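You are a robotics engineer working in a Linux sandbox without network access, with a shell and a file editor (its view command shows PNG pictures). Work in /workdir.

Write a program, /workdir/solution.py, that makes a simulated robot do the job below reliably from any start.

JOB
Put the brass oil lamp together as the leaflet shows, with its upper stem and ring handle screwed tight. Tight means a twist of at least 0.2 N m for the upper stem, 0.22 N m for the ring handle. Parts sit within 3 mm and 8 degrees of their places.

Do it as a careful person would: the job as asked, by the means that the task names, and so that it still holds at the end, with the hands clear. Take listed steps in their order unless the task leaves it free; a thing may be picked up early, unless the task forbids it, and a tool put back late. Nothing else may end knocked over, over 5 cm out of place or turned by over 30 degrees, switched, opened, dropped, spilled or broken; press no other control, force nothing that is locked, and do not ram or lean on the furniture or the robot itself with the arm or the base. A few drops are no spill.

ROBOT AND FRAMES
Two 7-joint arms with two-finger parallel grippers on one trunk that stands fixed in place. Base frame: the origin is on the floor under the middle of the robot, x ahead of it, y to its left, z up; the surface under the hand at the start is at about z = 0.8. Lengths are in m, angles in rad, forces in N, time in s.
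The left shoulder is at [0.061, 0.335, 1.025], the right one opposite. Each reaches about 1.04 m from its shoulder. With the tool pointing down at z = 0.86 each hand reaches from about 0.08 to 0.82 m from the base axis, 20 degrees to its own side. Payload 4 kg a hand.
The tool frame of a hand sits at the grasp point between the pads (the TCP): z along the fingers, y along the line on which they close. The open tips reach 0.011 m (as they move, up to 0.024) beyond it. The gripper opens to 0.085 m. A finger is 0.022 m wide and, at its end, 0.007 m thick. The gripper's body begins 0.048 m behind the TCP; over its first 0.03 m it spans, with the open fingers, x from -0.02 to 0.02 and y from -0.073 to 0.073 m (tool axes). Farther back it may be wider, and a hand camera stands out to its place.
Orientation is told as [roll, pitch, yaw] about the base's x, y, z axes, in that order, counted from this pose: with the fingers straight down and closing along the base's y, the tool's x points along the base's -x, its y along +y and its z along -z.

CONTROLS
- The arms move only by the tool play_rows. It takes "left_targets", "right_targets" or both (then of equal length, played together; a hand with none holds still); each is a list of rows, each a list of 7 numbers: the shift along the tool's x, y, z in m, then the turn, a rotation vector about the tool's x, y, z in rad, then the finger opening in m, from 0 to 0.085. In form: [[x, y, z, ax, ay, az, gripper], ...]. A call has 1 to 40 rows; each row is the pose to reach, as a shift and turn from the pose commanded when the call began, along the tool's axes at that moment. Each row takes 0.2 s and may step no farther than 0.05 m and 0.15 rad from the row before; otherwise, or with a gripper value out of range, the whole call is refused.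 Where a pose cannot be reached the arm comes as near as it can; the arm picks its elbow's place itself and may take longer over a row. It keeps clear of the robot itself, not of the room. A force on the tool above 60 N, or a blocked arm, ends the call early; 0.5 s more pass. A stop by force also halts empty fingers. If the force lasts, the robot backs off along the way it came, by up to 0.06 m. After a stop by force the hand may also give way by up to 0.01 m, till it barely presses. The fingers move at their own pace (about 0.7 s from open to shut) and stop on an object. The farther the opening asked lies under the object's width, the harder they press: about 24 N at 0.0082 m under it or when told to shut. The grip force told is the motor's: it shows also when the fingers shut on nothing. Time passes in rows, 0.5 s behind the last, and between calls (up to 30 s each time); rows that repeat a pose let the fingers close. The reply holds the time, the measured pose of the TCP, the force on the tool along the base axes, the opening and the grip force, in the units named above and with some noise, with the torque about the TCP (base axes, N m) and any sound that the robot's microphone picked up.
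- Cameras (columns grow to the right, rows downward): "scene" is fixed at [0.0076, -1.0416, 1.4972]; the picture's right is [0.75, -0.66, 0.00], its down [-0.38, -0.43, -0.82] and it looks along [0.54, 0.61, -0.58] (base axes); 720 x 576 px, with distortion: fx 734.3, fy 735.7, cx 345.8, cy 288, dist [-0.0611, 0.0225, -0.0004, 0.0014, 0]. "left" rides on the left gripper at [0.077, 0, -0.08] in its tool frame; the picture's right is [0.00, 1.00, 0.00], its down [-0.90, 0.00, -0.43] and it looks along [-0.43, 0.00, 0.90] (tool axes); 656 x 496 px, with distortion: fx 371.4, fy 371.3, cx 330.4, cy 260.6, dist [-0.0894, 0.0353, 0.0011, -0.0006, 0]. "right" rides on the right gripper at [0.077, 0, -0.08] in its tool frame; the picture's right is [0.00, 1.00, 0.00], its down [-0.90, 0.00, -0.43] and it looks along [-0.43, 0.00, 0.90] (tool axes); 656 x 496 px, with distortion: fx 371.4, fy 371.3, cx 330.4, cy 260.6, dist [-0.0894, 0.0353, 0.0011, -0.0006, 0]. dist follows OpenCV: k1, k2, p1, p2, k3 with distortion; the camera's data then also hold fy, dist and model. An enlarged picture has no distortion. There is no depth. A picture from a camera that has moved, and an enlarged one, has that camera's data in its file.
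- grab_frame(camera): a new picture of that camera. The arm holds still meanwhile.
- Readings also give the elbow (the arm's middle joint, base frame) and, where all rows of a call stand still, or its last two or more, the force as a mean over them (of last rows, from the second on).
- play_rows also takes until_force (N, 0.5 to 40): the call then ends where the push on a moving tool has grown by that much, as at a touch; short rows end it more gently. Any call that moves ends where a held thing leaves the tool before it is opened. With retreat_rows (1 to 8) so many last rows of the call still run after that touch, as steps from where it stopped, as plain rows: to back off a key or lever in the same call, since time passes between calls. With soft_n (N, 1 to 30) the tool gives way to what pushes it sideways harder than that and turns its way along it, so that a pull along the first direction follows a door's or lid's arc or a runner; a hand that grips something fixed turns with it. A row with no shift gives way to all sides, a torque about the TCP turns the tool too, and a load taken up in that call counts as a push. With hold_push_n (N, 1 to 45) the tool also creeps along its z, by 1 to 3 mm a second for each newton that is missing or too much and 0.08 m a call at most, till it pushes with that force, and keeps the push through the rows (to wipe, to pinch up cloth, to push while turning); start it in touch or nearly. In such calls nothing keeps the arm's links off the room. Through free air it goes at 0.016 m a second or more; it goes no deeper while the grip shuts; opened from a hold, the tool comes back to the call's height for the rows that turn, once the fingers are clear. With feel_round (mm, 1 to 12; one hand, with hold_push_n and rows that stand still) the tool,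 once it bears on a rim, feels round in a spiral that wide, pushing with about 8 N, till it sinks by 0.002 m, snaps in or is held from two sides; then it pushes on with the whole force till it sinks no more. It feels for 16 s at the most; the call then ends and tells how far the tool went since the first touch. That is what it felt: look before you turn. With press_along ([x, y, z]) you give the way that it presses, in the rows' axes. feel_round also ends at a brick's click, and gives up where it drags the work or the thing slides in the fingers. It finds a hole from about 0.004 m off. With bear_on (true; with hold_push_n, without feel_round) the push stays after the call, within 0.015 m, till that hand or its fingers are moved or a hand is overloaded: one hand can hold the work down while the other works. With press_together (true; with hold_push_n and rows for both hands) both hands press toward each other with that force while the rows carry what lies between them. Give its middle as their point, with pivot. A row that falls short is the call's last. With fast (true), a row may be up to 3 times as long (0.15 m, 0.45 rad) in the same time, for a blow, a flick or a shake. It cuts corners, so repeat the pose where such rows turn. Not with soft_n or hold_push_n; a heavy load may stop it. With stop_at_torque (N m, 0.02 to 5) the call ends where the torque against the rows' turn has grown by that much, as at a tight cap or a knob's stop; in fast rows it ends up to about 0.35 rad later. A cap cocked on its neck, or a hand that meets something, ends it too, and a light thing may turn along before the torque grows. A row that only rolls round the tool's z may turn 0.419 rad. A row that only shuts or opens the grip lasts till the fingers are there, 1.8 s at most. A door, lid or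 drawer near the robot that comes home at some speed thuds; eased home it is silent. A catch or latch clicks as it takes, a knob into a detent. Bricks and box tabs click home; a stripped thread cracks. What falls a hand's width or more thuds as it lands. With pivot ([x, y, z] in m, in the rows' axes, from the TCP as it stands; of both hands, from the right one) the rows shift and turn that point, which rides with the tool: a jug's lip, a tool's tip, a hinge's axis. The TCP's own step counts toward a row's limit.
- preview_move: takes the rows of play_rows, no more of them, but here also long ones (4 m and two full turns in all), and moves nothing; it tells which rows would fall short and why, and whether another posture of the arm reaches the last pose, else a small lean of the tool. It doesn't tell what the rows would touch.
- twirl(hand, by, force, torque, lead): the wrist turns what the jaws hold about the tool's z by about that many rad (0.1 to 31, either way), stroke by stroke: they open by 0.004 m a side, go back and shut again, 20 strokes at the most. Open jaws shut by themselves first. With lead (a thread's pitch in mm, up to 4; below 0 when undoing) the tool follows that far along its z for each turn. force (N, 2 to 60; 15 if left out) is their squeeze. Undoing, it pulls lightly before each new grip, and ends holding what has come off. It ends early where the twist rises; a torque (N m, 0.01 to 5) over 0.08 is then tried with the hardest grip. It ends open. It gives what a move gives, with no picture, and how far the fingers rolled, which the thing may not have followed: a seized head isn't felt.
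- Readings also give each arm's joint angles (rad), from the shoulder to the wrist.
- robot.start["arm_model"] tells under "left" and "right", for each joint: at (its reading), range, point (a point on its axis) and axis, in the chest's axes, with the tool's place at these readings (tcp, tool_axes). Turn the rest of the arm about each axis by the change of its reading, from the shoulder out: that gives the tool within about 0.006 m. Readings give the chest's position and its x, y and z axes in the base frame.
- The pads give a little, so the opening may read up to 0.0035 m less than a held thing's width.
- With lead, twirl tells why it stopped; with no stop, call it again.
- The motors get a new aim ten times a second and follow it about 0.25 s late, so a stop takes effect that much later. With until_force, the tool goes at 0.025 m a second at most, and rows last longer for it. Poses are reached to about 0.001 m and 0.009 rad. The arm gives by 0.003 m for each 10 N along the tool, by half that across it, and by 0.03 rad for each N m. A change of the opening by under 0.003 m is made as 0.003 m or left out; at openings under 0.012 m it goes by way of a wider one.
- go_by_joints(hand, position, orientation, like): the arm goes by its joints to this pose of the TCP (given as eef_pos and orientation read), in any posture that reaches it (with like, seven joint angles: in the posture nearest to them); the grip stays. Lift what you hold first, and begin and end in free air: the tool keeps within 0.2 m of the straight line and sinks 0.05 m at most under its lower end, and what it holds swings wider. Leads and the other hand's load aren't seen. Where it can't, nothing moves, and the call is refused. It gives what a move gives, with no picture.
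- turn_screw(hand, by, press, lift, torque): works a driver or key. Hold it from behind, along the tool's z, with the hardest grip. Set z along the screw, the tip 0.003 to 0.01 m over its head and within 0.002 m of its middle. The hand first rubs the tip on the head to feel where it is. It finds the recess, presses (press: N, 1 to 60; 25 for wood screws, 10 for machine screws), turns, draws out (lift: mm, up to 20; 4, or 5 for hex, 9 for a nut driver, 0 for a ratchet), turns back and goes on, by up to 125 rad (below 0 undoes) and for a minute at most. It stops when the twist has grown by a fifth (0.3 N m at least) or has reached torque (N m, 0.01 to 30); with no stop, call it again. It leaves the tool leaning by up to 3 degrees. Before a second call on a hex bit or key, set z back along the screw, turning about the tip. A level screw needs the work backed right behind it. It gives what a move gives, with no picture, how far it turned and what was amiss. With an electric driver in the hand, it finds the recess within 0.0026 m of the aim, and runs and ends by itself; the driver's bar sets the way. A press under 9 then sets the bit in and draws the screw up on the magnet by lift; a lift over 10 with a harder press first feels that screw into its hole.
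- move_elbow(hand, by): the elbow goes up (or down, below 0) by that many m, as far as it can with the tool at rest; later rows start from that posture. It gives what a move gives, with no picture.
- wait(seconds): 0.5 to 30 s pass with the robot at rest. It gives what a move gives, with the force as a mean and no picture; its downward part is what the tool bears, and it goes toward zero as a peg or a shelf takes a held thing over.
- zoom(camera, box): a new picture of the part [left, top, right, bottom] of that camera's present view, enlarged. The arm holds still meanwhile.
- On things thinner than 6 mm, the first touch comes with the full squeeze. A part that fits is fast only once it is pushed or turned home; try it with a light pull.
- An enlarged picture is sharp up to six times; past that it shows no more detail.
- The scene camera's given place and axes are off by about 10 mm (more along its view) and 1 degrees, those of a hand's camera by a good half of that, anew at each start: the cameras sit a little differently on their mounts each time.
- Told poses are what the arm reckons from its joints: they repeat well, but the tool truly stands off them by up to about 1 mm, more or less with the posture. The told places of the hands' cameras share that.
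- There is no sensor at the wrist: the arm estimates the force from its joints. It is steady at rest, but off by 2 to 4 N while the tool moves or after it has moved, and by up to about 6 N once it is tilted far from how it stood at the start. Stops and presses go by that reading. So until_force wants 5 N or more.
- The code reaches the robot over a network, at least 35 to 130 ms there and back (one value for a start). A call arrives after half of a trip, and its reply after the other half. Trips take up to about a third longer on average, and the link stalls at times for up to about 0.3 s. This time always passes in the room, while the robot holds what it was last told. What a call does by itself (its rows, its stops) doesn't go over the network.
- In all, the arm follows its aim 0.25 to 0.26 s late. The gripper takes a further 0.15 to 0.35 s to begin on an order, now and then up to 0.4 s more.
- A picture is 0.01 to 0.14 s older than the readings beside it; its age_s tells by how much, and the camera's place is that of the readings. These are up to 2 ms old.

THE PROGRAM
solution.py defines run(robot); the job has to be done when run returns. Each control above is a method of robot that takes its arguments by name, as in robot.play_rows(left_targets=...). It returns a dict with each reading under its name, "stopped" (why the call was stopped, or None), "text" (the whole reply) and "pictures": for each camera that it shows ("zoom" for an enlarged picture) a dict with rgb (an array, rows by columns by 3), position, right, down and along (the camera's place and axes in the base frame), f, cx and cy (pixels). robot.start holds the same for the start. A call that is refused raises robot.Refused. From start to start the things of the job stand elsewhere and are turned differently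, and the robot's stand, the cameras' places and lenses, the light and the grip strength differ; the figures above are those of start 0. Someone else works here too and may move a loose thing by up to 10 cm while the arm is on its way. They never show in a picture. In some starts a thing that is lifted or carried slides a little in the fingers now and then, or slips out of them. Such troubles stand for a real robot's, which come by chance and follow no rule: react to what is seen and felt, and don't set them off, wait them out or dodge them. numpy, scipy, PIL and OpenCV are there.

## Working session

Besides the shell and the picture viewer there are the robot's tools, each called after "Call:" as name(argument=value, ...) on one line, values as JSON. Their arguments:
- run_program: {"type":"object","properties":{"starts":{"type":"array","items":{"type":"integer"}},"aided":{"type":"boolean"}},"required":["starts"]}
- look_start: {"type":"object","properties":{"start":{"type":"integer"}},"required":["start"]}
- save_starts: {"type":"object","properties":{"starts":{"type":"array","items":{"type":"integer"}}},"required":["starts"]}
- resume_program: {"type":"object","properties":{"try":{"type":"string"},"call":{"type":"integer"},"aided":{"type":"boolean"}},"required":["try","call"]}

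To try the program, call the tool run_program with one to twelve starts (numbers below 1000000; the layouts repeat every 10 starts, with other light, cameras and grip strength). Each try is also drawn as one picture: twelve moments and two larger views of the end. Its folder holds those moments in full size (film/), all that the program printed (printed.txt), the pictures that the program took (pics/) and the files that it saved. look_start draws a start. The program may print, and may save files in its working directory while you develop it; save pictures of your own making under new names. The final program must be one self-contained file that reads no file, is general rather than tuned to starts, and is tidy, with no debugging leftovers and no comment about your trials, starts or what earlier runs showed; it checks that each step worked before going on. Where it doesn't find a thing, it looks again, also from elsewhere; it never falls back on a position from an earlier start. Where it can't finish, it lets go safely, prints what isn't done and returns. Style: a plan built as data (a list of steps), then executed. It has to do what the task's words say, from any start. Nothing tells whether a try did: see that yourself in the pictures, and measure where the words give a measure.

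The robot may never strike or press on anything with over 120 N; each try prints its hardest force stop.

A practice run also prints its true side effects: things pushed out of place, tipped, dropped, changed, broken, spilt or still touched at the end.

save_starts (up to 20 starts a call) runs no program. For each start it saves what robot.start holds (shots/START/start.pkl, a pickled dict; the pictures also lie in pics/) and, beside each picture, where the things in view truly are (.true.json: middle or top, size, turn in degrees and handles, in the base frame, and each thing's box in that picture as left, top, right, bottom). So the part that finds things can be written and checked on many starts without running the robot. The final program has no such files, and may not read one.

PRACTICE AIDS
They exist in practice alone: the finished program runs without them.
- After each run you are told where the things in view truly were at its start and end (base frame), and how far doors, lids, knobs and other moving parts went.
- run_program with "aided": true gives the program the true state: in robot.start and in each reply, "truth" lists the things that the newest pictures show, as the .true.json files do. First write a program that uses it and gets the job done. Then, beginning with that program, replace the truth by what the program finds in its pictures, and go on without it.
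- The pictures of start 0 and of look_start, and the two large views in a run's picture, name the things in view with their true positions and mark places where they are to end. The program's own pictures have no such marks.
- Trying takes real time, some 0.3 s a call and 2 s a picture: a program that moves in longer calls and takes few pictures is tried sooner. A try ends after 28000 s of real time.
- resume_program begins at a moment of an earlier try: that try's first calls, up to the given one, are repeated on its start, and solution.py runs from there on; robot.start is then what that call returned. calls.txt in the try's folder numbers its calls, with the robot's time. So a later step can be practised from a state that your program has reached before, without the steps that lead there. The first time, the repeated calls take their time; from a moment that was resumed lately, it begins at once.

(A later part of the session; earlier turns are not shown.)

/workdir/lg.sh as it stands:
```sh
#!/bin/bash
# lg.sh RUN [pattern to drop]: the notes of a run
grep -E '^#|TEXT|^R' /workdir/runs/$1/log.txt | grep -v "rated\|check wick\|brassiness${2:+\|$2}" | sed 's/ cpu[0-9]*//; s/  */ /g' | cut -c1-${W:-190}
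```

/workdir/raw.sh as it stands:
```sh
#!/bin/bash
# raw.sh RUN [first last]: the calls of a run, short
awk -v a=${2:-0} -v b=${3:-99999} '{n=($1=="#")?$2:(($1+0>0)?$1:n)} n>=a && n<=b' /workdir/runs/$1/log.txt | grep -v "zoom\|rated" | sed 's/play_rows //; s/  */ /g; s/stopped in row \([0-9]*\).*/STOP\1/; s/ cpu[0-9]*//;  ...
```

```bash
cd /workdir && W=210 ./raw.sh 072_start116 412 452
```

```text
# 412 slid [-0.45 -0.11 0. ]
# 412 check lamp foot [0.67 0.81] [52. 87.] [ 0.31 -0.22 -0.28] [ 0. 0. -0.]
# 412 check oil font [0.53 0.64] [513. 421.] [-0.57 0.37 0.59] [0. 0. -0.07]
# 412 check wick holder [0.51 0.76] [80. 92.] [ 0.3 0.25 -0.1 ] [-0.46 -0.17 -0.03]
# 412 check wick holder [0.45 0.69] [82. 92.] [-0.24 0.2 -0.22] [-0.63 0.05 0.1 ]
# 412 check wick holder [0.49 0.81] [74. 80.] [ 0.19 -0.04 -0.26] [ 0.88 -0.17 -0.14]
# 412 check wick holder [0.62 0.79] [82. 82.] [-0.35 0.1 -0.24] [-0.3 0.77 0.22]
# 412 check font lid [0.63 0.82] [213. 252.] [-0.17 0.16 -0.35] [-0.4 0.2 0.39]
# 412 CHECKPOINT s9
# 412 plan upper stem 24 1 right 2.88 w8/m4.9 | tilt 17 az -69 camz 0.13 open 26 c 0.95 | tilt 100 az 45 camz 0.98 open 26 c 0.49
413 t653 r n1 [g25.6] -> [ 596. 24.8 1007.9] F [-0.4 3.1 0.3] M [-0.38 -0.22 -0.04] gap 25.5/0 
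414 t655 r n2 [ 28.49 -0.14 -28.07 -0.02 -0.02 0.13 25.6 ] -> [ 596.5 24.5 1047.9] F [-0.2 1. 0.5] M [-0.09 -0.21 -0.05] gap 25.5/0 
415 t657 r n7 [-125.16 113.07 -10.49 -9.52 -23.71 32.67 25.6 ] -> [680.2 -96.2 965.9] F [-0.9 0.2 2. ] M [-0.22 -0.26 -0.06] gap 25.5/0 
416 t660 go_by_joints r {'position': [0.74, -0.264, 0.946]} -> [ 739.9 -263.5 946.3] F [ 0.2 1.3 -0.6] M [-0.29 -0.16 -0.02] gap 25.5/0 
417 t661 r n3 [39.23 -6.77 63.23 -0.03 -0.19 -0.18 25.6 ] -> [ 786.6 -276.8 889.4] F [1.4 1.5 0. ] M [-0.35 0.09 -0.06] gap 25.5/0 
418 t662 r n1 [-0.46 0.23 0.48 -0.05 0.28 0.07 25.6 ] -> [ 785.4 -277.3 887.6] F [1.4 1.7 0.4] M [-0.34 0.06 -0.14] gap 25.5/0 
# 419 pick upper stem right [0.75] [291.] [ 0.98 0.88 -0.05] -0.14
420 t663 r n1 [ 1.88 -0.78 -1.33 0.26 -0.18 0.2 25.6 ] -> [ 787.4 -275.8 890. ] F [1.3 1. 0.9] M [-0.17 0.03 -0.07] gap 25.5/0 
421 t666 r n10 [-0.22 0.34 46.16 -0.18 0.13 0.17 25.6 ] {'until_force': 12} -> [ 791.9 -288.4 845.4] F [ 0.2 -0.7 1.8] M [ 0.07 -0.12 0.08] gap 25.5/0 
422 t667 r n1 [g0.] -> [ 792.6 -288.5 845.7] F [ 2. -0.6 2.7] M [ 0.12 -0.02 0.08] gap 8.2/23 
# 422 gripped 8.20 7.60 22.8
423 t669 r n5 [ 4.53 9.45 -33.63 0. 0. 0. 0. ] -> [ 792.5 -289.2 880.4] F [ 0.9 -0.5 0.3] M [ 0.11 -0.1 0.01] gap 8.2/23 
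# 423 come down True
424 t672 r n11 [ 58.9 -156.9 -265.09 29.37 42.16 -26.53 0. ] -> [ 836. -69.2 1100.3] F [0.5 1.6 0.7] M [-0.17 0.06 0.05] gap 8.2/23 
425 t674 r n5 [ 9.91 -108.43 -13.04 5.49 25.74 -4.03 0. ] -> [ 777.8 22.3 1114.3] F [0.2 0.5 1.9] M [-0.16 0.17 0.2 ] gap 8.2/22 
426 t676 r n7 [ 44.42 -136.62 -147.19 7.43 28.43 0.92 0. ] -> [ 592.9 56.2 1199.7] F [0.2 3. 1.3] M [ 0.01 -0.13 -0.21] gap 8.2/23 
427 t678 r n5 [-130.02 1.47 -23.3 0.09 0.1 0.26 0. ] -> [ 594.3 54.8 1066.3] F [-0.2 1.6 1.1] M [-0.02 -0.18 0.04] gap 8.2/23 
428 t678 r n1 [ 1.06 -0.25 -0.27 -0.27 -0.3 -0.18 0. ] -> [ 594.2 54.8 1067.8] F [0. 1.4 0.9] M [ 0.03 -0.16 0.09] gap 8.2/23 
429 t680 r n6 [-26.01 -0.11 -5.12 0.24 -0.3 -0.11 0. ] {'until_force': 7} -> [ 593.7 53.5 1041.3] F [-0.8 2.4 1.8] M [-0.05 -0.03 -0.12] gap 8.2/23 
# 431 line up [-0.44 -0.38 0. ] [-0.43 0.41 -0.61] (0.00 0.75 0.82 0.66)
# 431 sight upper stem [0.79 0.69] [ 0.37 -0.08 1.14] [ 0.06 -0.45 0.18] lamp [nan 0.8] [ 0. 36.] [-0.08 0.03 -0.05] 0.00
432 t682 r n2 [-5.54 8.66 32.41 0. 0. 0. 0. ] -> [ 623.8 71.3 1041.3] F [-0.7 2.4 1. ] M [ 0.04 -0.16 -0.21] gap 8.2/23 
# 434 line up [ 0.27 -0.25 0. ] [-0.31 -0.13 -0.8 ] (0.00 0.74 0.81 0.62)
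# 434 sight upper stem [0.8 0.75] [-0.07 -0.03 -0.08] [-0.08 0.33 0.04] lamp [ nan 0.77] [ 0. 36.] [-0.04 0.1 -0.1 ] -0.00
435 t684 r n4 [ 1.25 -9.14 -34.82 0.09 0.51 0.14 0. ] -> [ 591.9 52.9 1037. ] F [-0.2 1.7 0.8] M [-0.01 -0.02 -0.06] gap 8.2/23 
436 t685 r n4 [-6.42 0.37 -0.06 0.26 0.16 -0.31 0. ] -> [ 593.6 53.7 1030.5] F [-0.6 1.6 0.4] M [ 0.07 -0.14 -0.07] gap 8.2/23 
# 436 over [ 0.7 0.31 -0.16]
437 t688 r n12 [-11.51 -0.37 -2.84 -0.31 -0.29 0.14 0. ] {'until_force': 6} -> [ 592.5 54. 1019.7] F [-0.8 3.8 3.1] M [ 0.2 -0.14 0.07] gap 8.2/23 
# 437 entry False [-0.4 0.61 -6.96]
438 t689 r n2 [-1. 0.71 -0.33 -0.29 0.11 -0.07 0. ] {'until_force': 10} -> [ 592.4 54.1 1019.7] F [0.6 5.7 4.9] M [ 0.13 -0.24 -0.2 ] gap 8.2/23 
# 438 slide False [-0.5 0.71 0.04]
440 t692 r n1 [g25.6] -> [ 592.4 54.1 1019.6] F [0.8 1.6 2.1] M [ 0.06 -0.22 0.12] gap 25.2/0 
 TEXT heard: thud, thud
441 t693 r n4 [ 0.1 0.07 -45. 0. 0. 0. 25.6 ] -> [ 562.3 21.4 1009.6] F [0.5 2. 1.1] M [ 0.2 -0.11 -0.03] gap 25.2/0 
# 443 slid [ 0.69 -0.24 0. ]
# 443 shoved oil font [-0.03 0.01 -0.02] -5.78
# 443 slid [-0.5 -0.27 0. ]
# 443 check lamp foot [nan nan] [0. 0.] [0. 0. 0.] [0. 0. 0.]
# 443 check oil font [0.55 0.72] [520. 19.] [0. 0. 0.13] [0. 0. -0.54]
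# 443 check wick holder [0.27 nan] [75. 0.] [-0.31 -0.65 0.05] [ 0.13 -0.1 0.53]
# 443 check wick holder [0.34 nan] [83. 0.] [-0.73 -0.06 -0.02] [ 0.09 -0.07 0.59]
# 443 check wick holder [0.17 0.08] [78. 4.] [ 0.96 -0.08 -0.07] [ 0.09 -0.23 0.53]
# 443 check wick holder [0.61 0.46] [85. 3.] [-0.05 0.51 -0.32] [-0.68 0.55 0.46]
# 443 check upper stem [0.67 0.72] [294. 291.] [-0.01 0.12 -0.33] [-0.08 -0.01 -0.35]
444 t696 r n1 [g85.] -> [ 562.1 21.7 1009.9] F [0.2 2.6 0.9] M [ 0.2 -0.19 -0.13] gap 85.3/0 
445 t699 go_by_joints r {'position': [0.499, 0.037, 1.061]} -> [ 500. 37. 1061.1] F [-1.5 3.6 1.9] M [-0.15 -0.37 -0.33] gap 85.3/0 
446 t702 r n7 [ -23.08 65.84 -147.97 -8.4 -36.11 1.5 85. ] -> [ 526.1 -121.5 1032.5] F [-0.3 1.6 1.6] M [-0.18 -0.25 -0.01] gap 85.3/0 
448 t708 go_by_joints r {'position': [0.698, -0.049, 1.13]} -> [ 698.1 -49.1 1130.1] F [0.6 1.3 1.4] M [-0.01 -0.06 0.09] gap 85.3/0 
449 t713 go_by_joints r {'position': [0.51, 0.014, 1.101]} -> [ 509.3 14.1 1101. ] F [-0.2 0.5 1.7] M [ 0.01 -0.13 0.03] gap 85.3/0 
451 t718 go_by_joints r {'position': [0.562, -0.039, 1.108]} -> [ 562. -38.6 1107.7] F [-1.9 1.5 0.5] M [-0.31 -0.46 0.05] gap 85.3/0 
```

```bash
cd /workdir && ls -la --time-style=full-iso runs/072_start116/film.png runs/072_start110/film.png runs/072_start118/film.png solution.py | cut -c25-; ls runs/072_start116 | grep -v state; W=200 ./raw.sh 072_start114 500 545 | grep -v "check\|slid"; grep -c thud runs/07[12]_*/log.txt
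```

```text
 1558272 1970-01-01 00:00:00.000000000 +0000 runs/072_start110/film.png
 1595251 1970-01-01 00:00:00.000000000 +0000 runs/072_start116/film.png
 1592170 1970-01-01 00:00:00.000000000 +0000 runs/072_start118/film.png
  148929 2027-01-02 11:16:01.708676051 +0000 solution.py
calls.txt
film
film.png
log.txt
pics
printed.txt
solution.py
views.pkl
500 t777 r n20 [ 0. 0. 0. 0. 0. 34.38 0. ] {0.42} -> [572.6 -89.6 993. ] F [-0.1 -1.1 0.1] M [ 0.26 -0.12 0.27] gap 25.3/31 STOP6
501 t778 r n1 [g44.] -> [572.6 -89.7 993. ] F [ 0. -1. 0.3] M [ 0.24 -0.1 0.27] gap 44.7/0 
# 501 wring 0.60 0.42 True 0.12 twist 0.00 [573.04 -89.19] -0.26 wound 4.09 25.30 31.0
502 t780 l n1 [g39.] -> [604.2 -20. 933.8] F [-1.3 2.1 2.1] M [0.03 0.11 0.08] gap 38.7/0 
503 t781 l n4 [ -0.23 -0.05 -45. 0. 0. 0. 39. ] -> [611.2 23.2 946.2] F [-1.3 0.8 3.1] M [ 0.14 -0.02 0. ] gap 39.3/0 
504 t783 r n4 [ 0. -0.18 -45. 0. 0. 0. 44. ] -> [ 572.2 -89.4 1038.3] F [ 0.5 0.1 -1.1] M [ 0.02 -0.03 0.24] gap 44.7/0 
# 506 CHECKPOINT s11
# 506 slots right [0.04 0.03 0.09 0.32 0.03 0.04 0.32 0.09] (155.68 -114.32 -24.32 65.68)
# 506 plan shade bar 2 1 right 2.74 w20/m3.5 | tilt 15 az 2 camz 0.26 open 38 c 0.69 | tilt 15 az -24 camz 0.26 open 38 c 0.91
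507 t788 go_by_joints l {'position': [0.484, 0.123, 1.153]} -> [ 484.6 123.6 1152.9] F [-1.8 0.5 0.5] M [-0.19 -0.04 0.16] gap 39.3/0 
508 t789 r n1 [g38.] -> [ 572.2 -89.3 1038.1] F [0.1 0. 0.3] M [0.08 0.01 0.13] gap 37.5/0 
509 t792 r n7 [ -86.56 24.06 -162.44 0.01 0. 0.01 38. ] -> [ 490.9 -127.5 1200.4] F [ 0.6 -0.5 -1.4] M [ 0.11 0.05 -0.01] gap 37.5/0 
510 t794 go_by_joints r {'position': [0.612, -0.209, 1.036]} -> [ 611.9 -209.2 1035.5] F [ 0.3 -1. 0.9] M [ 0.2 -0.01 0.11] gap 37.5/0 
511 t797 go_by_joints r {'position': [0.644, -0.289, 0.887]} -> [ 643.8 -288.5 886.9] F [-0.1 -0.3 2.2] M [ 0.03 -0.13 0.07] gap 37.5/0 
512 t797 r n1 [ 0.5 0.58 0. 0.04 0.32 -0.05 38. ] -> [ 644.3 -289.3 886.4] F [-0.2 -0.1 2.2] M [ 0.1 -0.11 0.15] gap 37.5/0 
# 513 pick shade bar right [0.8] [564.] [-0.17 -0.41 -0.16] 0.04
514 t798 r n1 [-0.04 0.18 -0.5 0.05 -0.36 -0.09 38. ] -> [ 644.7 -289. 887.9] F [-0.5 0.1 1.3] M [0.04 0.01 0.13] gap 37.5/0 
515 t801 r n10 [-0.85 0.75 45.84 -0.35 -0.02 -0.09 38. ] {'until_force': 12} -> [ 655.4 -289.6 842.7] F [ 0.3 -0.4 2. ] M [0.17 0.07 0.09] gap 37.5/0 
516 t802 r n1 [g0.] -> [ 655.4 -289.6 842.9] F [ 0.3 -0.3 2.3] M [0.14 0.07 0.1 ] gap 20.8/32 
# 516 gripped 20.80 20.00 31.6
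517 t804 r n5 [ 9.31 0.24 -34.44 0. 0. 0. 0. ] -> [ 655.8 -290. 878.7] F [-0.5 0.5 -0.4] M [-0.04 -0.11 0.05] gap 20.8/32 
# 517 come down True
518 t806 r n5 [ 31.8 0.82 -117.65 0.04 0.02 -0.01 0. ] -> [ 655.3 -289.6 1001.2] F [ 1.1 -0.3 -2. ] M [ 0.19 -0.06 0.1 ] gap 20.8/32 
519 t810 go_by_joints r {'position': [0.57, -0.088, 1.106]} -> [ 569.6 -88.3 1105.7] F [ 0.9 -0.8 -0.3] M [ 0.28 -0.04 0.2 ] gap 20.8/32 
520 t811 r n1 [ 0.84 0.25 -0.09 0.02 -0.01 -0.06 0. ] -> [ 570.5 -89. 1106.8] F [ 0.1 -0.1 -0.7] M [ 0.19 -0.08 0.16] gap 20.8/31 
521 t812 r n6 [-7.25 -0.01 25.8 0.05 -0.01 -0.17 0. ] {'until_force': 7} -> [ 570.3 -89.1 1079.7] F [ 0.6 -1.2 0.7] M [0.33 0.13 0.25] gap 20.8/31 
# 523 line up [ 0.25 0.35 0. ] [ 0.31 0.05 -0.1 ] (0.53 0.90 0.67 0.82 0.74)
# 523 sight shade bar [0.74 0.68] [ 0.9 -0.03 -0.65] [0.62 0.02 0.08] lamp [0.62 0.81] [120. 268.] [ 0.28 0.26 -0.24] -0.00
524 t814 r n2 [-21.86 -16.49 -5.85 0. 0. 0. 0. ] -> [ 556.1 -64.7 1079. ] F [ 0.3 -0.7 -0.7] M [0.16 0.04 0.16] gap 20.8/32 
# 526 line up [-0.14 -0.05 0. ] [ 0.36 -0.14 -0.46] (0.84 0.87 0.70 0.82 0.76)
# 526 sight shade bar [0.67 0.67] [ 0.13 0.19 -0.41] [-0.38 -0.09 -0.05] lamp [0.69 0.81] [124. 293.] [0.05 0.25 0.29] 0.00
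527 t816 r n3 [20.18 15.27 9.86 -0.28 -0.05 0.36 0. ] -> [ 569.8 -87.4 1074.5] F [0.5 0.7 0.9] M [0.1 0.07 0.01] gap 20.8/31 
528 t817 r n3 [-1.17 0.07 5.63 -0.11 0.06 -0.08 0. ] -> [ 570.2 -87.8 1069.5] F [0. 0.3 1.4] M [0.18 0.04 0.09] gap 20.8/32 
# 528 over [ 0.14 -0.19 0.74]
529 t820 r n13 [-3.52 -0.12 12.24 -0.22 -0.05 -0.08 0. ] {'until_force': 6} -> [ 570. -87.5 1056.2] F [0.4 0.3 2.3] M [0.18 0.08 0.15] gap 20.8/32 
# 529 entry False [-0.06 0.11 -8.56]
530 t822 r n9 [-6.44 -0.17 24.61 0.31 0.18 0.08 0. ] {'until_force': 10} -> [ 570.2 -87.5 1030.5] F [0. 0.2 1.7] M [0.17 0.11 0.1 ] gap 20.8/32 
532 t824 r n1 [g38.] -> [ 570.3 -87.5 1031. ] F [-0.2 0.2 1.8] M [0.05 0.09 0.02] gap 38.0/0 
533 t825 r n4 [ 0.01 0.1 -45. 0. 0. 0. 38. ] -> [ 559.6 -82.7 1074.7] F [-0.3 -0.5 -0.4] M [ 0.17 -0.22 0.08] gap 38.0/0 
536 t827 r n1 [g85.] -> [ 559.3 -82.8 1074.3] F [-0.1 -0.2 -0.3] M [ 0.14 -0.15 0.09] gap 84.8/0 
537 t831 r n13 [ 57.82 125.16 -53.07 8.86 -39.95 66.57 85. ] -> [ 546.1 -214.2 1141.8] F [ 0. -1.4 -1.2] M [ 0.14 -0.08 0.17] gap 84.8/0 
538 t832 r n2 [18.6 0.19 35.6 -0.22 -0.2 -0.19 85. ] -> [ 546. -212.5 1101. ] F [-0.9 -1.7 1.4] M [ 0.13 -0.1 0.05] gap 84.8/0 
540 t837 go_by_joints r {'position': [0.481, -0.175, 1.061]} -> [ 481.3 -175.3 1061.1] F [ 0.8 -0.5 0. ] M [0.06 0.04 0.05] gap 84.8/0 
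541 t843 go_by_joints r {'position': [0.478, -0.112, 1.101]} -> [ 477.6 -111.6 1101.7] F [-0.5 -1.1 0.8] M [ 0.24 -0.12 0.18] gap 84.8/0 
543 t847 r n16 [-67.86 -56.88 31.1 11.73 34.95 91.02 85. ] -> [ 524.4 -193.3 1108.5] F [ 0.1 -0.7 -0.1] M [ 0.17 -0.08 0.08] gap 84.8/0 
# 544 SETBACK mount the shade bar not in its seat: wick holder
# 544 CHECKPOINT trouble
545 t849 go_by_joints r {'position': [0.52, -0.42, 1.131]} -> [ 520. -420.7 1131.1] F [-0.2 -0.5 1.6] M [0.34 0.05 0.1 ] gap 84.8/0 
runs/071_start100/log.txt:0
runs/071_start101/log.txt:0
runs/071_start102/log.txt:0
runs/071_start103/log.txt:4
runs/071_start104/log.txt:0
runs/071_start105/log.txt:0
runs/071_start106/log.txt:0
runs/071_start107/log.txt:4
runs/071_start108/log.txt:0
runs/071_start109/log.txt:0
runs/072_start110/log.txt:2
runs/072_start111/log.txt:0
runs/072_start112/log.txt:0
runs/072_start113/log.txt:0
runs/072_start114/log.txt:2
runs/072_start115/log.txt:0
runs/072_start116/log.txt:1
runs/072_start117/log.txt:0
runs/072_start118/log.txt:0
runs/072_start119/log.txt:0
```

```bash
cd /workdir && grep -l "short=-1" tmp/e*.py | head; grep -n "short=-1\b" tmp/e*.py | cut -c1-260 | head -5; W=200 ./raw.sh 072_start114 776 853 | grep -v "check wick\|slid \[\|check oil\|check lamp foot"
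```

```text
776 t1343 r n1 [g54.] -> [ 573.6 -89.7 1077.1] F [0.2 0.4 0.3] M [-0.01 0.02 0.06] gap 54.5/0 
# 776 wring 0.60 0.38 True 0.03 twist -0.05 [573.09 -88.89] -0.18 wound 4.07 6.50 31.4
777 t1344 l n1 [g31.6] -> [ 535.8 -35.9 1013.5] F [-1.6 3.9 1.4] M [-0.27 0.06 0.31] gap 31.5/0 
778 t1346 l n4 [ -0.04 -3.11 -44.89 0. 0. 0. 31.6 ] -> [ 554.3 3.8 1025.5] F [-2.5 0.9 -1.4] M [-0.43 0.38 0.28] gap 31.5/0 
779 t1347 r n4 [ -0.09 0.22 -45. 0. 0. 0. 54. ] -> [ 573.3 -89.5 1122.2] F [ 0.5 -0.5 -0.6] M [-0.01 0.22 0.06] gap 54.5/0 
# 781 check upper stem [0.73 0.6 ] [199. 109.] [ 0.22 0. -0.22] [0. 0. 0.]
# 781 check shade bar [0.67 0.36] [404. 405.] [-0.31 0.17 0.86] [0. 0. 0.71]
# 781 check ring handle [0.72 0.6 ] [ 49. 173.] [-0.61 -0.17 0.25] [-0.29 0.4 1.06]
# 781 skew 1.00
# 781 CHECKPOINT s15
# 781 plan lamp shade 2 1 right 0.51 w2/m9.1 | tilt 35 az 90 camz 0.57 open 20 c 0.30 | tilt 35 az 62 camz 0.57 open 20 c 0.17
782 t1350 l n5 [-61.32 -39.69 -38.23 -18.22 17.29 -12.9 31.6 ] -> [ 529.4 41.8 1094.5] F [-2.4 0.7 0.7] M [-0.18 0.12 0.16] gap 31.5/0 
783 t1352 l n5 [ -3.84 -57.82 -93.42 -25.86 5.34 -14.22 31.6 ] -> [ 484.7 123.7 1152.6] F [-0.6 -0.1 0.3] M [-0.13 0. 0.26] gap 31.5/0 
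784 t1353 r n1 [g20.] -> [ 573.1 -89.7 1121.9] F [ 1.2 -0.1 0.5] M [-0.09 0.01 0.01] gap 20.5/0 
785 t1357 go_by_joints r {'position': [0.59, -0.27, 1.201]} -> [ 590.5 -270.8 1201. ] F [ 0.4 -1.6 -0.9] M [0.1 0.13 0.17] gap 20.5/0 
786 t1360 r n12 [-147.77 157.45 243.9 0.22 0.09 0.3 20. ] -> [ 748. -251.6 915.8] F [-0.3 -1.7 -0.5] M [ 0.21 -0.05 0.09] gap 20.5/0 
787 t1361 r n1 [ 0.36 1.7 -2.84 -0.09 -0.3 -0.41 20. ] -> [ 750.1 -253.6 918.1] F [-0.2 -1.2 -1.4] M [ 0.14 0. -0.05] gap 20.5/0 
# 788 pick lamp shade right [0.67] [147.] [ 0.34 -0.58 0. ] -0.03
789 t1362 r n1 [ 0.18 -0.07 -0.15 0.02 0.1 0.18 20. ] -> [ 750.1 -253.1 919. ] F [ 0. -0.8 -1.9] M [ 0.16 -0.01 0.04] gap 20.5/0 
790 t1364 r n10 [-0.76 -0.04 45.3 -0.04 -0.02 0.18 20. ] {'until_force': 12} -> [ 749.7 -228.2 881. ] F [-1.3 -2.9 0.1] M [ 0.22 -0.26 -0.08] gap 20.5/0 
791 t1365 r n1 [g0.] -> [ 749.8 -228.2 881.3] F [-1.2 -2.8 -0.4] M [ 0.22 -0.18 -0.03] gap 2.0/26 
# 791 gripped 2.00 2.00 25.7
792 t1367 r n5 [ 20.17 0.06 -28.79 0. 0. 0. 0. ] -> [ 749.8 -227.8 917.4] F [ 0.1 -1.8 -2.4] M [ 0.35 -0.13 -0.07] gap 2.0/26 
# 792 come down True
793 t1370 r n10 [ 201.98 -128.01 -109.66 -15.45 0.05 22.43 0. ] -> [ 622.8 -124.5 1121.5] F [ 0.2 -2.1 -0.6] M [ 0.23 -0.14 0.18] gap 2.0/26 
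794 t1370 r n1 [ 0.84 -1.33 -1.12 -0.37 0.05 -0.21 0. ] -> [ 622.1 -123.2 1124.2] F [ 0.3 -2. -0.8] M [ 0.2 -0.1 0.1] gap 2.0/26 
795 t1372 r n6 [-16.25 -0.14 21.94 -0.03 0.11 0.21 0. ] {'until_force': 7} -> [ 621.6 -124.2 1096.5] F [ 0.5 -1.4 2.7] M [-0.04 0.22 0.16] gap 2.0/26 
# 797 line up [ 0.07 -0.56 0. ] [ 1.64 0.56 -2.54] (0.65 0.90 0.55 0.65 0.81 0.63)
# 797 sight lamp shade [0.89 0.85] [-4.32 -0.63 3.25] [-0.24 2.78 0.05] lamp [0.27 0.83] [ 73. 172.] [0.06 0.25 0.23] -1.48
# 797 SETBACK mount the lamp shade the lamp shade has slid in the fingers
# 797 CHECKPOINT trouble
798 t1374 r n4 [ 15.11 0.04 -21.66 0. 0. 0. 0. ] -> [ 621.5 -124.3 1122.9] F [ 0.3 -0.5 -0.7] M [0.15 0. 0.06] gap 2.0/26 
# 798 come down True
799 t1375 r n1 [ 3.97 0.15 -3.41 -0.62 -2.68 1.39 0. ] -> [ 622.5 -123.8 1127.8] F [-0.5 -0.7 0. ] M [ 0.09 -0.02 0.16] gap 2.0/25 
800 t1376 r n1 [ 0.02 0.04 -0.45 0.33 -0.33 -0.38 0. ] -> [ 622.3 -123.5 1127.5] F [-1. -0.7 0.6] M [ 0.04 -0.21 0.05] gap 2.0/26 
801 t1378 r n6 [-13.76 0.46 21.25 -0.06 0.19 -0.04 0. ] {'until_force': 7} -> [ 622.2 -124.1 1101.8] F [-0.6 0. 1.3] M [-0.06 -0.04 -0.03] gap 2.0/25 
# 803 line up [ 0.25 -0.32 0. ] [ 1.96 0.71 -1.88] (0.67 0.95 0.54 0.64 0.84 0.62)
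# 803 sight lamp shade [0.86 0.88] [-0.17 0.28 -0.66] [ 0.12 0.13 -0.01] lamp [0.3 0.83] [ 69. 173.] [-0.14 0.17 -0.07] -0.04
804 t1379 r n2 [-14.03 -29.75 -8.63 0. 0. 0. 0. ] -> [ 588.5 -124.5 1102.3] F [1.6 0.5 0.6] M [-0.08 0.29 0.08] gap 2.0/26 
# 806 line up [-0.36 0.65 0. ] [ 1.2 0.13 -1.08] (0.58 0.99 0.61 0.52 0.72 0.61)
# 806 sight lamp shade [0.86 0.91] [ 0.29 -0.21 2.4 ] [ 0.18 0.06 0. ] lamp [0.7 0.83] [277. 208.] [ 0.15 2.26 -0.68] 0.05
807 t1381 r n1 [g0.] -> [ 588.7 -124. 1102.2] F [1.6 0.8 0.7] M [-0.12 0.27 0.08] gap 2.0/26 
# 809 line up [0. -1.07 0. ] [ 1. 0.06 -0.38] (0.45 0.98 0.63 0.73 0.44 0.55)
# 809 sight lamp shade [0.85 0.9 ] [-0.2 -0.02 0.06] [0.04 0.1 0.02] lamp [0.72 0.82] [276. 213.] [0. 1.03 -0.16] 0.07
810 t1383 r n4 [13.42 28.04 12.23 -0.31 -0.1 -0.12 0. ] -> [ 621. -122. 1099.] F [-0.6 -0.8 1. ] M [ 0.02 -0.04 0.01] gap 2.0/26 
811 t1384 r n4 [-2.87 0.73 5.46 -0.12 0.02 0.22 0. ] -> [ 622.8 -121.8 1092.7] F [ 0. -1.1 2.2] M [-0.04 0.16 0.22] gap 2.0/26 
# 811 over [ 0.92 0.16 -0.15]
812 t1387 r n12 [-6.76 -0.78 9.74 0.02 0.02 0.17 0. ] {'until_force': 6} -> [ 621.6 -121.9 1081.6] F [-0.7 -0.8 1.6] M [-0.08 -0.02 0.2 ] gap 2.0/26 
# 812 entry False [-0.28 0.06 -7.25]
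813 t1388 r n4 [-1.81 0.26 3.05 0.02 0.02 0.17 0. ] {'until_force': 10} -> [ 621.7 -121.7 1078. ] F [-0.7 -1. 1.9] M [ 0. -0.04 0.2 ] gap 2.0/26 
# 813 slide False [-0.18 0.26 1.95]
815 t1390 r n1 [g20.] -> [ 621.7 -121.7 1078.1] F [-0.7 -1.2 2.3] M [ 0.02 -0.05 0.19] gap 20.0/0 
816 t1391 r n4 [ -0.15 0.16 -45. 0. 0. 0. 20. ] -> [ 609.8 -143.1 1115.7] F [ 0.8 -0.9 -0.8] M [0.23 0.09 0.07] gap 20.0/0 
# 818 check upper stem [0.82 0.5 ] [185. 95.] [-0.37 -0.14 0.35] [0. 0. 0.]
# 818 check shade bar [0.7 0.56] [353. 373.] [ 0.65 0.81 -0.91] [0. 0. -0.22]
# 818 check lamp shade [0.85 0.59] [199. 148.] [-0.05 0.65 0.85] [ 0.24 -0.09 -0.04]
# 818 CHECKPOINT s16
# 818 plan lamp shade 2 1 right 0.72 w2/m10.0 | tilt 15 az 89 camz 0.26 open 20 c 0.43 | tilt 15 az 61 camz 0.26 open 20 c 0.17
819 t1393 r n2 [ 21.2 -0.07 -33.9 -0.14 -0.03 0.11 20. ] -> [ 610.1 -143.3 1156.1] F [-0.7 -1. 0.2] M [ 0.11 -0.16 0.04] gap 20.0/0 
820 t1396 r n11 [-185.65 203.19 154.01 11.32 -16.5 -27.04 20. ] -> [ 750. -309. 927.] F [-0.3 -0.6 0.4] M [ 0.19 -0.11 0.14] gap 20.0/0 
821 t1396 r n1 [-1.13 -0.47 0.15 0.19 -0.18 -0.07 20. ] -> [ 749.2 -309.7 925.4] F [ 0.6 -0.3 -0.7] M [0.03 0.06 0.25] gap 20.0/0 
# 822 pick lamp shade right [0.6] [143.] [ 0.09 -0.23 0.01] 0.33
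823 t1397 r n1 [-0.26 0.51 -1.27 0.3 -0.18 -0.5 20. ] -> [ 750. -310.5 927.1] F [ 0.7 -0.3 -0.9] M [0.02 0.17 0.1 ] gap 20.0/0 
824 t1400 r n10 [ 0.2 -0.23 45.58 -0.09 0.16 -0.11 20. ] {'until_force': 12} -> [ 749.2 -298.5 882.6] F [-0.1 -0.5 1.1] M [0.03 0.01 0.04] gap 20.0/0 
825 t1401 r n1 [g0.] -> [ 749.3 -298.8 883.5] F [ 0.2 -0.8 1. ] M [0.07 0.01 0. ] gap 2.0/26 
# 825 gripped 2.00 2.00 25.6
826 t1402 r n5 [ 8.86 0.03 -33.43 0. 0. 0. 0. ] -> [ 749.4 -297.9 917.7] F [ 1.2 -1.7 -2. ] M [0.26 0.15 0.19] gap 2.0/26 
# 826 come down True
827 t1405 r n7 [ 42.8 -89.79 -177.71 -0.11 0.09 0.08 0. ] -> [ 659. -304.6 1100.1] F [ 1. 0.1 -1. ] M [-0.08 0.16 0.04] gap 2.0/26 
828 t1408 go_by_joints r {'position': [0.514, -0.077, 1.181]} -> [ 513.9 -76.2 1180.7] F [ 1.2 -2.2 -0.2] M [0.29 0.27 0.04] gap 2.0/25 
829 t1410 r n3 [ 0.11 -0.63 60.17 0.12 -0.18 -0.01 0. ] -> [ 520.7 -62.2 1123. ] F [ 0.8 -0.3 1.4] M [0. 0.19 0.17] gap 2.0/26 
830 t1410 r n1 [-0.45 1.64 -0.5 0. -0.07 -0.01 0. ] -> [ 522.5 -64. 1123. ] F [-0.3 0.1 0.5] M [ 0. -0.02 0.05] gap 2.0/26 
831 t1412 r n6 [-6.57 -0.76 24.78 -0.11 -0.13 -0.01 0. ] {'until_force': 7} -> [ 521.5 -64.1 1106.6] F [ 0.1 -0.6 1.1] M [0.17 0.03 0.02] gap 2.0/26 STOP6
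# 833 line up [-0.32 -0.42 0. ] [ 0.28 0.6 -0.21] (0.80 0.91 0.59 0.71 0.62 0.73)
# 833 poor sight [0.51 0.17] [0.69 0.76]
# 833 sight lamp shade [0.54 0.17] [-0.13 -0.38 -1.05] [-0.29 -1.78 -0.73] lamp [0.71 0.76] [340. 362.] [0.18 1.47 0.89] 0.01
834 t1415 r n1 [ -7.58 -13.96 -1.92 0. 0. 0. 0. ] -> [ 505.9 -63.7 1106.8] F [ 1.4 0.2 -0.7] M [-0.01 0.17 0.12] gap 2.0/26 
# 836 line up [-0.31 -1.6 0. ] [0.43 0.71 0.07] (0.76 0.88 0.53 0.71 0.68 0.73)
# 836 poor sight [0.62 0.15] [0.72 0.75]
# 836 sight lamp shade [0.64 0.15] [-0.69 0.53 -0.13] [0.19 0.1 0.17] lamp [0.72 0.76] [363. 368.] [ 0.15 1.36 -0.36] -0.01
837 t1417 r n3 [ 5.88 13.03 15.78 -0.01 2.07 0.55 0. ] -> [ 521.4 -62. 1092.9] F [-2.2 -1.4 0.5] M [ 0.31 -0.05 0.04] gap 2.5/25 
838 t1418 r n3 [-1.1 0.32 5.83 0.13 0.01 0.06 0. ] -> [ 522.1 -61.7 1087.3] F [-1.8 -1.1 1.4] M [0.26 0.08 0.07] gap 2.5/27 
# 838 over [ 0.13 -0.08 0.31]
839 t1422 r n13 [-3.52 -0.12 11.79 0.07 0.01 0.06 0. ] {'until_force': 6} -> [ 521.5 -61.4 1075.4] F [-1.8 -0.5 1.6] M [ 0.18 -0.02 -0.02] gap 2.5/26 
# 839 entry False [-0.47 0.22 -7.59]
840 t1423 r n4 [-0.88 0.54 3.08 -0.13 -0.05 -0.05 0. ] {'until_force': 10} -> [ 522.3 -61.3 1071.4] F [-2.2 -0.2 3. ] M [0.11 0.22 0.12] gap 2.5/26 
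# 840 slide False [0.33 0.32 1.21]
842 t1424 r n1 [g20.] -> [ 522.2 -61.3 1071.2] F [-1.3 -0.8 2.2] M [0.05 0.07 0.04] gap 20.0/0 
 TEXT heard: thud
843 t1426 r n4 [ 1.36 -0.17 -44.98 0. 0. 0. 20. ] -> [ 517. -71.7 1115. ] F [-0.5 -1. -0.4] M [ 0.19 -0.13 0.12] gap 20.0/0 
# 845 check upper stem [0.83 0.48] [184. 102.] [ 0.04 -0.12 0.1 ] [0. 0. 0.]
# 845 check shade bar [0.75 0.56] [334. 350.] [ 0.19 0.51 -0.31] [0. 0. 0.03]
# 845 check lamp shade [0.85 0.84] [199. 187.] [-0.6 0.52 0.39] [-0.28 -0.26 0.16]
# 845 check lamp shade [0.21 0.27] [188. 143.] [-0.21 -0.29 0.22] [-0.27 0.97 -1.07]
846 t1428 r n1 [g85.] -> [ 517. -71.6 1115.1] F [-0.4 -1. -0.2] M [ 0.19 -0.14 0.1 ] gap 85.3/0 
847 t1433 go_by_joints r {'position': [0.449, -0.059, 1.194]} -> [ 449.1 -58.9 1194.4] F [ 0.5 -0.1 1.1] M [0.21 0.06 0.02] gap 85.3/0 
849 t1436 r n11 [ 81.63 -78.2 122.76 -8.71 48.31 40.47 85. ] -> [ 439.5 -137.2 1047.6] F [ 1.1 -0.4 0.5] M [0.01 0.18 0.13] gap 85.3/0 
850 t1439 go_by_joints r {'position': [0.523, -0.228, 1.071]} -> [ 522.9 -227.6 1070.5] F [ 0. -2.5 1.5] M [-0.2 0.12 0.06] gap 85.3/0 
852 t1443 go_by_joints r {'position': [0.481, -0.16, 1.172]} -> [ 481.3 -159.7 1172.3] F [ 0.7 -1.8 0.1] M [0.18 0.04 0.23] gap 85.3/0 
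# 853 check shade bar [0.65 0.78 0.72] [222. 285. 273.] [-0.08 -0.08 0.19] [0. 0. 0.07]
# 853 check lamp shade [0.18 0.11 0.23] [185. 168. 136.] [ 1.18 1.04 -0.23] [-0.2 0.08 -1.62]
# 853 SETBACK mount the lamp shade not in its seat: lamp shade
# 853 CHECKPOINT trouble
```

```bash
cd /workdir && ls -la --time-style=full-iso runs/072_start116/log.txt runs/072_start118/log.txt | cut -c25-; grep -B6 -A1 thud runs/072_start114/log.txt | head -9 | cut -c1-200; W=170 ./lg.sh 072_start114 | awk '$2>=405 && $2<=647' | grep -v "slid \[\|check lamp foot\|sites" | head -60; grep "check wick" runs/072_start114/log.txt | awk '$2>=433 && $2<=544' | cut -c1-110
```

```text
 209260 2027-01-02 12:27:56.372615942 +0000 runs/072_start116/log.txt
 113295 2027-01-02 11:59:58.249608326 +0000 runs/072_start118/log.txt
# 480 cpu79 wring 3.14 0.25 False 3.15 twist -0.02 [573.39 -89.34] 1.54 wound 2.73 25.30 18.2
481 t745 play_rows r n8 [  -0.     -0.     -0.     -0.     -0.   -180.01   44.  ]  -> [572.9 -90.4 995. ] F [ 0.8 -0.9 -1.1] M [0.1  0.   0.19] gap 43.5/0 
482 t746 play_rows r n1 [-0.2   0.94  0.14  0.    0.    0.   44.  ]  -> [573.8 -89.4 995. ] F [ 0.7 -1.3 -1.2] M [0.15 0.02 0.11] gap 43.5/0 
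483 t748 play_rows r n1 [ 0.  0.  0.  0.  0.  0. 23.]  -> [573.6 -89.6 995. ] F [-1.1 -3.  -1.1] M [0.19 0.04 0.12] gap 25.3/19 
484 t750 play_rows r n8 [  0.     0.     0.     0.     0.   180.01  23.  ] {'stop_at_torque': 0.25} -> [573.9 -89.8 994.5] F [-1.8 -5.3  1.2] M [ 0.06 -0.16  0.24] gap 25.3/18 
485 t752 play_rows r n1 [ 0.  0.  0.  0.  0.  0. 44.]  -> [573.8 -89.6 994.5] F [ 0.2 -0.5  0.4] M [ 0.2  -0.18  0.11] gap 43.5/0 
    TEXT heard: thud
# 485 cpu79 wring 3.14 0.25 False 3.15 twist 0.13 [573.49 -89.24] 1.24 wound 3.23 25.30 18.2
--
# 405 check oil font [0.58 0.71] [489. 369.] [ 0.18 -0.12 0.92] [-0. 0. -0.08]
# 405 check font lid [0.73 0.77] [210. 229.] [-0.02 0.43 -0.44] [-0.23 -0.04 -0.12]
# 405 CHECKPOINT s9
# 405 plan upper stem 24 1 right 2.65 w26/m5.5 | tilt 17 az 27 camz -0.13 open 44 c 1.33 | tilt 85 az 60 camz 1.00 open 44 c 0.72
# 410 pick upper stem right [0.84] [289.] [-0.32 -0.9 -0.07] -0.04
# 413 gripped 27.20 26.20 32.0
# 414 come down True
# 422 line up [-0.28 0.59 0. ] [ 0.71 -0.05 -0.04] (0.00 0.81 0.65 0.82)
# 422 sight upper stem [0.78 0.76] [ 1.78 -0.2 0.6 ] [ 0.07 -0.7 -0.74] lamp [0.65 0.94] [20. 36.] [-0.01 0.15 0.32] 0.00
# 425 line up [-0.37 -0.51 -0. ] [ 1.2 0.15 -0.31] (0.00 0.69 0.68 0.85)
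# 425 sight upper stem [0.76 0.79] [ 0.14 -0.28 -0.12] [ 0.2 -0.05 -0.06] lamp [0.57 0.92] [32. 22.] [0.21 0.13 0. ] -0.00
# 427 over [ 0.43 0.63 -0.5 ]
# 428 entry False [-0.27 -0.37 -7.2 ]
# 433 check oil font [0.64 0.37] [470. 171.] [ 0.01 -0.02 0.13] [-0. 0. -0.07]
# 433 check upper stem [0.82 0.71] [293. 289.] [-0.1 0.53 -0.43] [-0.15 -0.15 0.37]
# 433 CHECKPOINT s10
# 433 screw left 1.68 [ 0.57 0.84 -0.36 0.78 0.26 1.56 -0.29] brace 0.95
# 433 screw right 0.23 [ 0.25 0.68 -0.43 0.94 0.27 1.57 -0.07] brace 1.12
# 442 pick upper stem right [0.81 0.83] [242. 207.] [ 0.17 -0.03 -0.29] -0.00
# 449 left 5.89 6.90
# 452 wring 6.90 1.00 False 6.90 twist -0.04 [573.34 -89.24] 3.74 wound 1.10 25.50 31.5
# 452 steady (1.12 [-0.16 -0.95 -0.26] -0.97 0.04)
# 457 pick oil font left [0.59] [475.] [ 0.22 -0.26 -0.05] 0.71
# 460 braced 17.50 31.7 [-0.4 3.2 0.9]
# 465 wring 1.98 0.25 False 1.99 twist 0.04 [573.34 -89.24] 3.94 wound 1.41 25.50 18.2
# 470 wring 3.11 0.25 False 3.11 twist -0.05 [573.54 -89.24] 2.94 wound 1.91 25.30 19.0
# 475 wring 3.07 0.25 True 1.98 twist -0.01 [573.54 -89.24] 2.04 wound 2.22 25.30 18.3
# 480 wring 3.14 0.25 False 3.15 twist -0.02 [573.39 -89.34] 1.54 wound 2.73 25.30 18.2
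# 485 wring 3.14 0.25 False 3.15 twist 0.13 [573.49 -89.24] 1.24 wound 3.23 25.30 18.2
# 490 wring 3.14 0.25 False 3.14 twist 0.05 [573.04 -89.19] 0.74 wound 3.73 25.30 17.8
# 495 wring 3.14 0.25 True 2.17 twist 0.06 [573.04 -89.19] -0.36 wound 4.07 25.50 17.5
# 498 wring 0.60 0.25 True 0.01 twist 0.07 [573.04 -89.19] -0.26 wound 4.07 25.30 31.7
# 501 wring 0.60 0.42 True 0.12 twist 0.00 [573.04 -89.19] -0.26 wound 4.09 25.30 31.0
# 506 check oil font [0.6 0.61] [475. 465.] [0.53 0.06 0.03] [ 0. -0. 0.64]
# 506 check upper stem [0.73 0.68] [160. 241.] [0.23 0.01 0.07] [-0.18 0.27 -0.13]
# 506 CHECKPOINT s11
# 506 slots right [0.04 0.03 0.09 0.32 0.03 0.04 0.32 0.09] (155.68 -114.32 -24.32 65.68)
# 506 plan shade bar 2 1 right 2.74 w20/m3.5 | tilt 15 az 2 camz 0.26 open 38 c 0.69 | tilt 15 az -24 camz 0.26 open 38 c 0.91
# 513 pick shade bar right [0.8] [564.] [-0.17 -0.41 -0.16] 0.04
# 516 gripped 20.80 20.00 31.6
# 517 come down True
# 523 line up [ 0.25 0.35 -0. ] [ 0.31 0.05 -0.1 ] (0.53 0.90 0.67 0.82 0.74)
# 523 sight shade bar [0.74 0.68] [ 0.9 -0.03 -0.65] [0.62 0.02 0.08] lamp [0.62 0.81] [120. 268.] [ 0.28 0.26 -0.24] -0.00
# 526 line up [-0.14 -0.05 0. ] [ 0.36 -0.14 -0.46] (0.84 0.87 0.70 0.82 0.76)
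# 526 sight shade bar [0.67 0.67] [ 0.13 0.19 -0.41] [-0.38 -0.09 -0.05] lamp [0.69 0.81] [124. 293.] [0.05 0.25 0.29] 0.00
# 528 over [ 0.14 -0.19 0.74]
# 529 entry False [-0.06 0.11 -8.56]
# 530 slide False [0.14 0.11 1.74]
# 535 check oil font [0.61 0.61] [483. 347.] [-0.18 -0.21 0.5 ] [ 0. -0. -0.]
# 535 check upper stem [0.8 0.66] [241. 125.] [ 0. -0.15 -0.34] [-0. 0. 0.]
# 535 check shade bar [0.75 0.72] [432. 484.] [0.22 0.61 0.03] [ 0. -0. -0.06]
# 544 check oil font [0.59 0.68 0.41] [327. 225. 171.] [0.01 0.03 0.22] [ 0. -0. -0.01]
# 544 SETBACK mount the shade bar not in its seat: wick holder
# 544 CHECKPOINT trouble
# 596 plan wick holder 24 1 None
# 596 plan wick holder 24 4 right 10.25 w16/m2.0 | tilt 24 az -49 camz -0.32 open 27 c 2.20 | tilt 20 az 135 camz -0.34 open 34 c 5.09
# 596 plan wick holder 1 4 right 9.11 w37/m-9.0 | tilt 5 az 52 camz 0.07 open 55 c 1.44 | tilt 4 az 70 camz 0.07 open 55 c 5.29
# 601 pick wick holder right [0.74] [124.] [-0.62 -0.61 -0.01] -0.43
# 604 gripped 36.50 36.53 32.0
# 619 plan wick holder 24 1 right 3.37 w16/m2.8 | tilt 0 az 114 camz -0.01 open 34 c 0.53 | tilt 90 az 77 camz 1.00 open 34 c 1.08
# 433 cpu75 check wick holder [0.64 0.75] [76. 71.] [-0.21 -0.31  0.03] [-0.23 -0.24 -0.11]
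# 433 cpu75 check wick holder [0.72 0.67] [74. 66.] [-0.08 -0.13 -0.09] [ 0.05 -0.4   0.27]
# 433 cpu75 check wick holder [0.65 0.53] [71. 75.] [ 0.62  0.4  -0.29] [0.29 0.62 0.02]
# 433 cpu75 check wick holder [0.71  nan] [80.  0.] [-0.41 -0.2  -0.19] [ 0.01 -0.33  0.09]
# 506 cpu79 check wick holder [0.55 0.78] [67. 44.] [-0.46 -1.21  0.03] [-0.26 -0.28 -0.65]
# 506 cpu79 check wick holder [0.54 0.68] [67. 91.] [-0.43 -0.94 -0.08] [ 0.61 -0.35 -0.64]
# 506 cpu79 check wick holder [ nan 0.51] [ 0. 26.] [-0.57  0.62 -0.18] [ 0.16 -0.2  -0.64]
# 506 cpu79 check wick holder [0.58 0.83] [64. 92.] [-0.33 -0.68  0.41] [-0.07 -0.39 -0.63]
# 535 cpu83 check wick holder [0.71 0.69] [76. 47.] [ 0.04 -0.44  0.03] [-0.87 -1.07  0.18]
# 535 cpu83 check wick holder [0.71 0.64] [80. 18.] [-0.62 -0.4  -0.32] [ 0.31 -0.56  0.42]
# 535 cpu83 check wick holder [0.27 0.34] [56. 68.] [ 1.1   0.79 -1.18] [-0.01 -0.2   0.01]
# 535 cpu83 check wick holder [0.67 0.74] [78. 91.] [-0.41 -0.46 -0.32] [ 0.28 -0.67  0.09]
# 544 cpu83 check wick holder [0.2  0.17 0.31] [84. 81. 78.] [-0.41 -0.61 -0.39] [-0.14 -0.41 -0.08]
```

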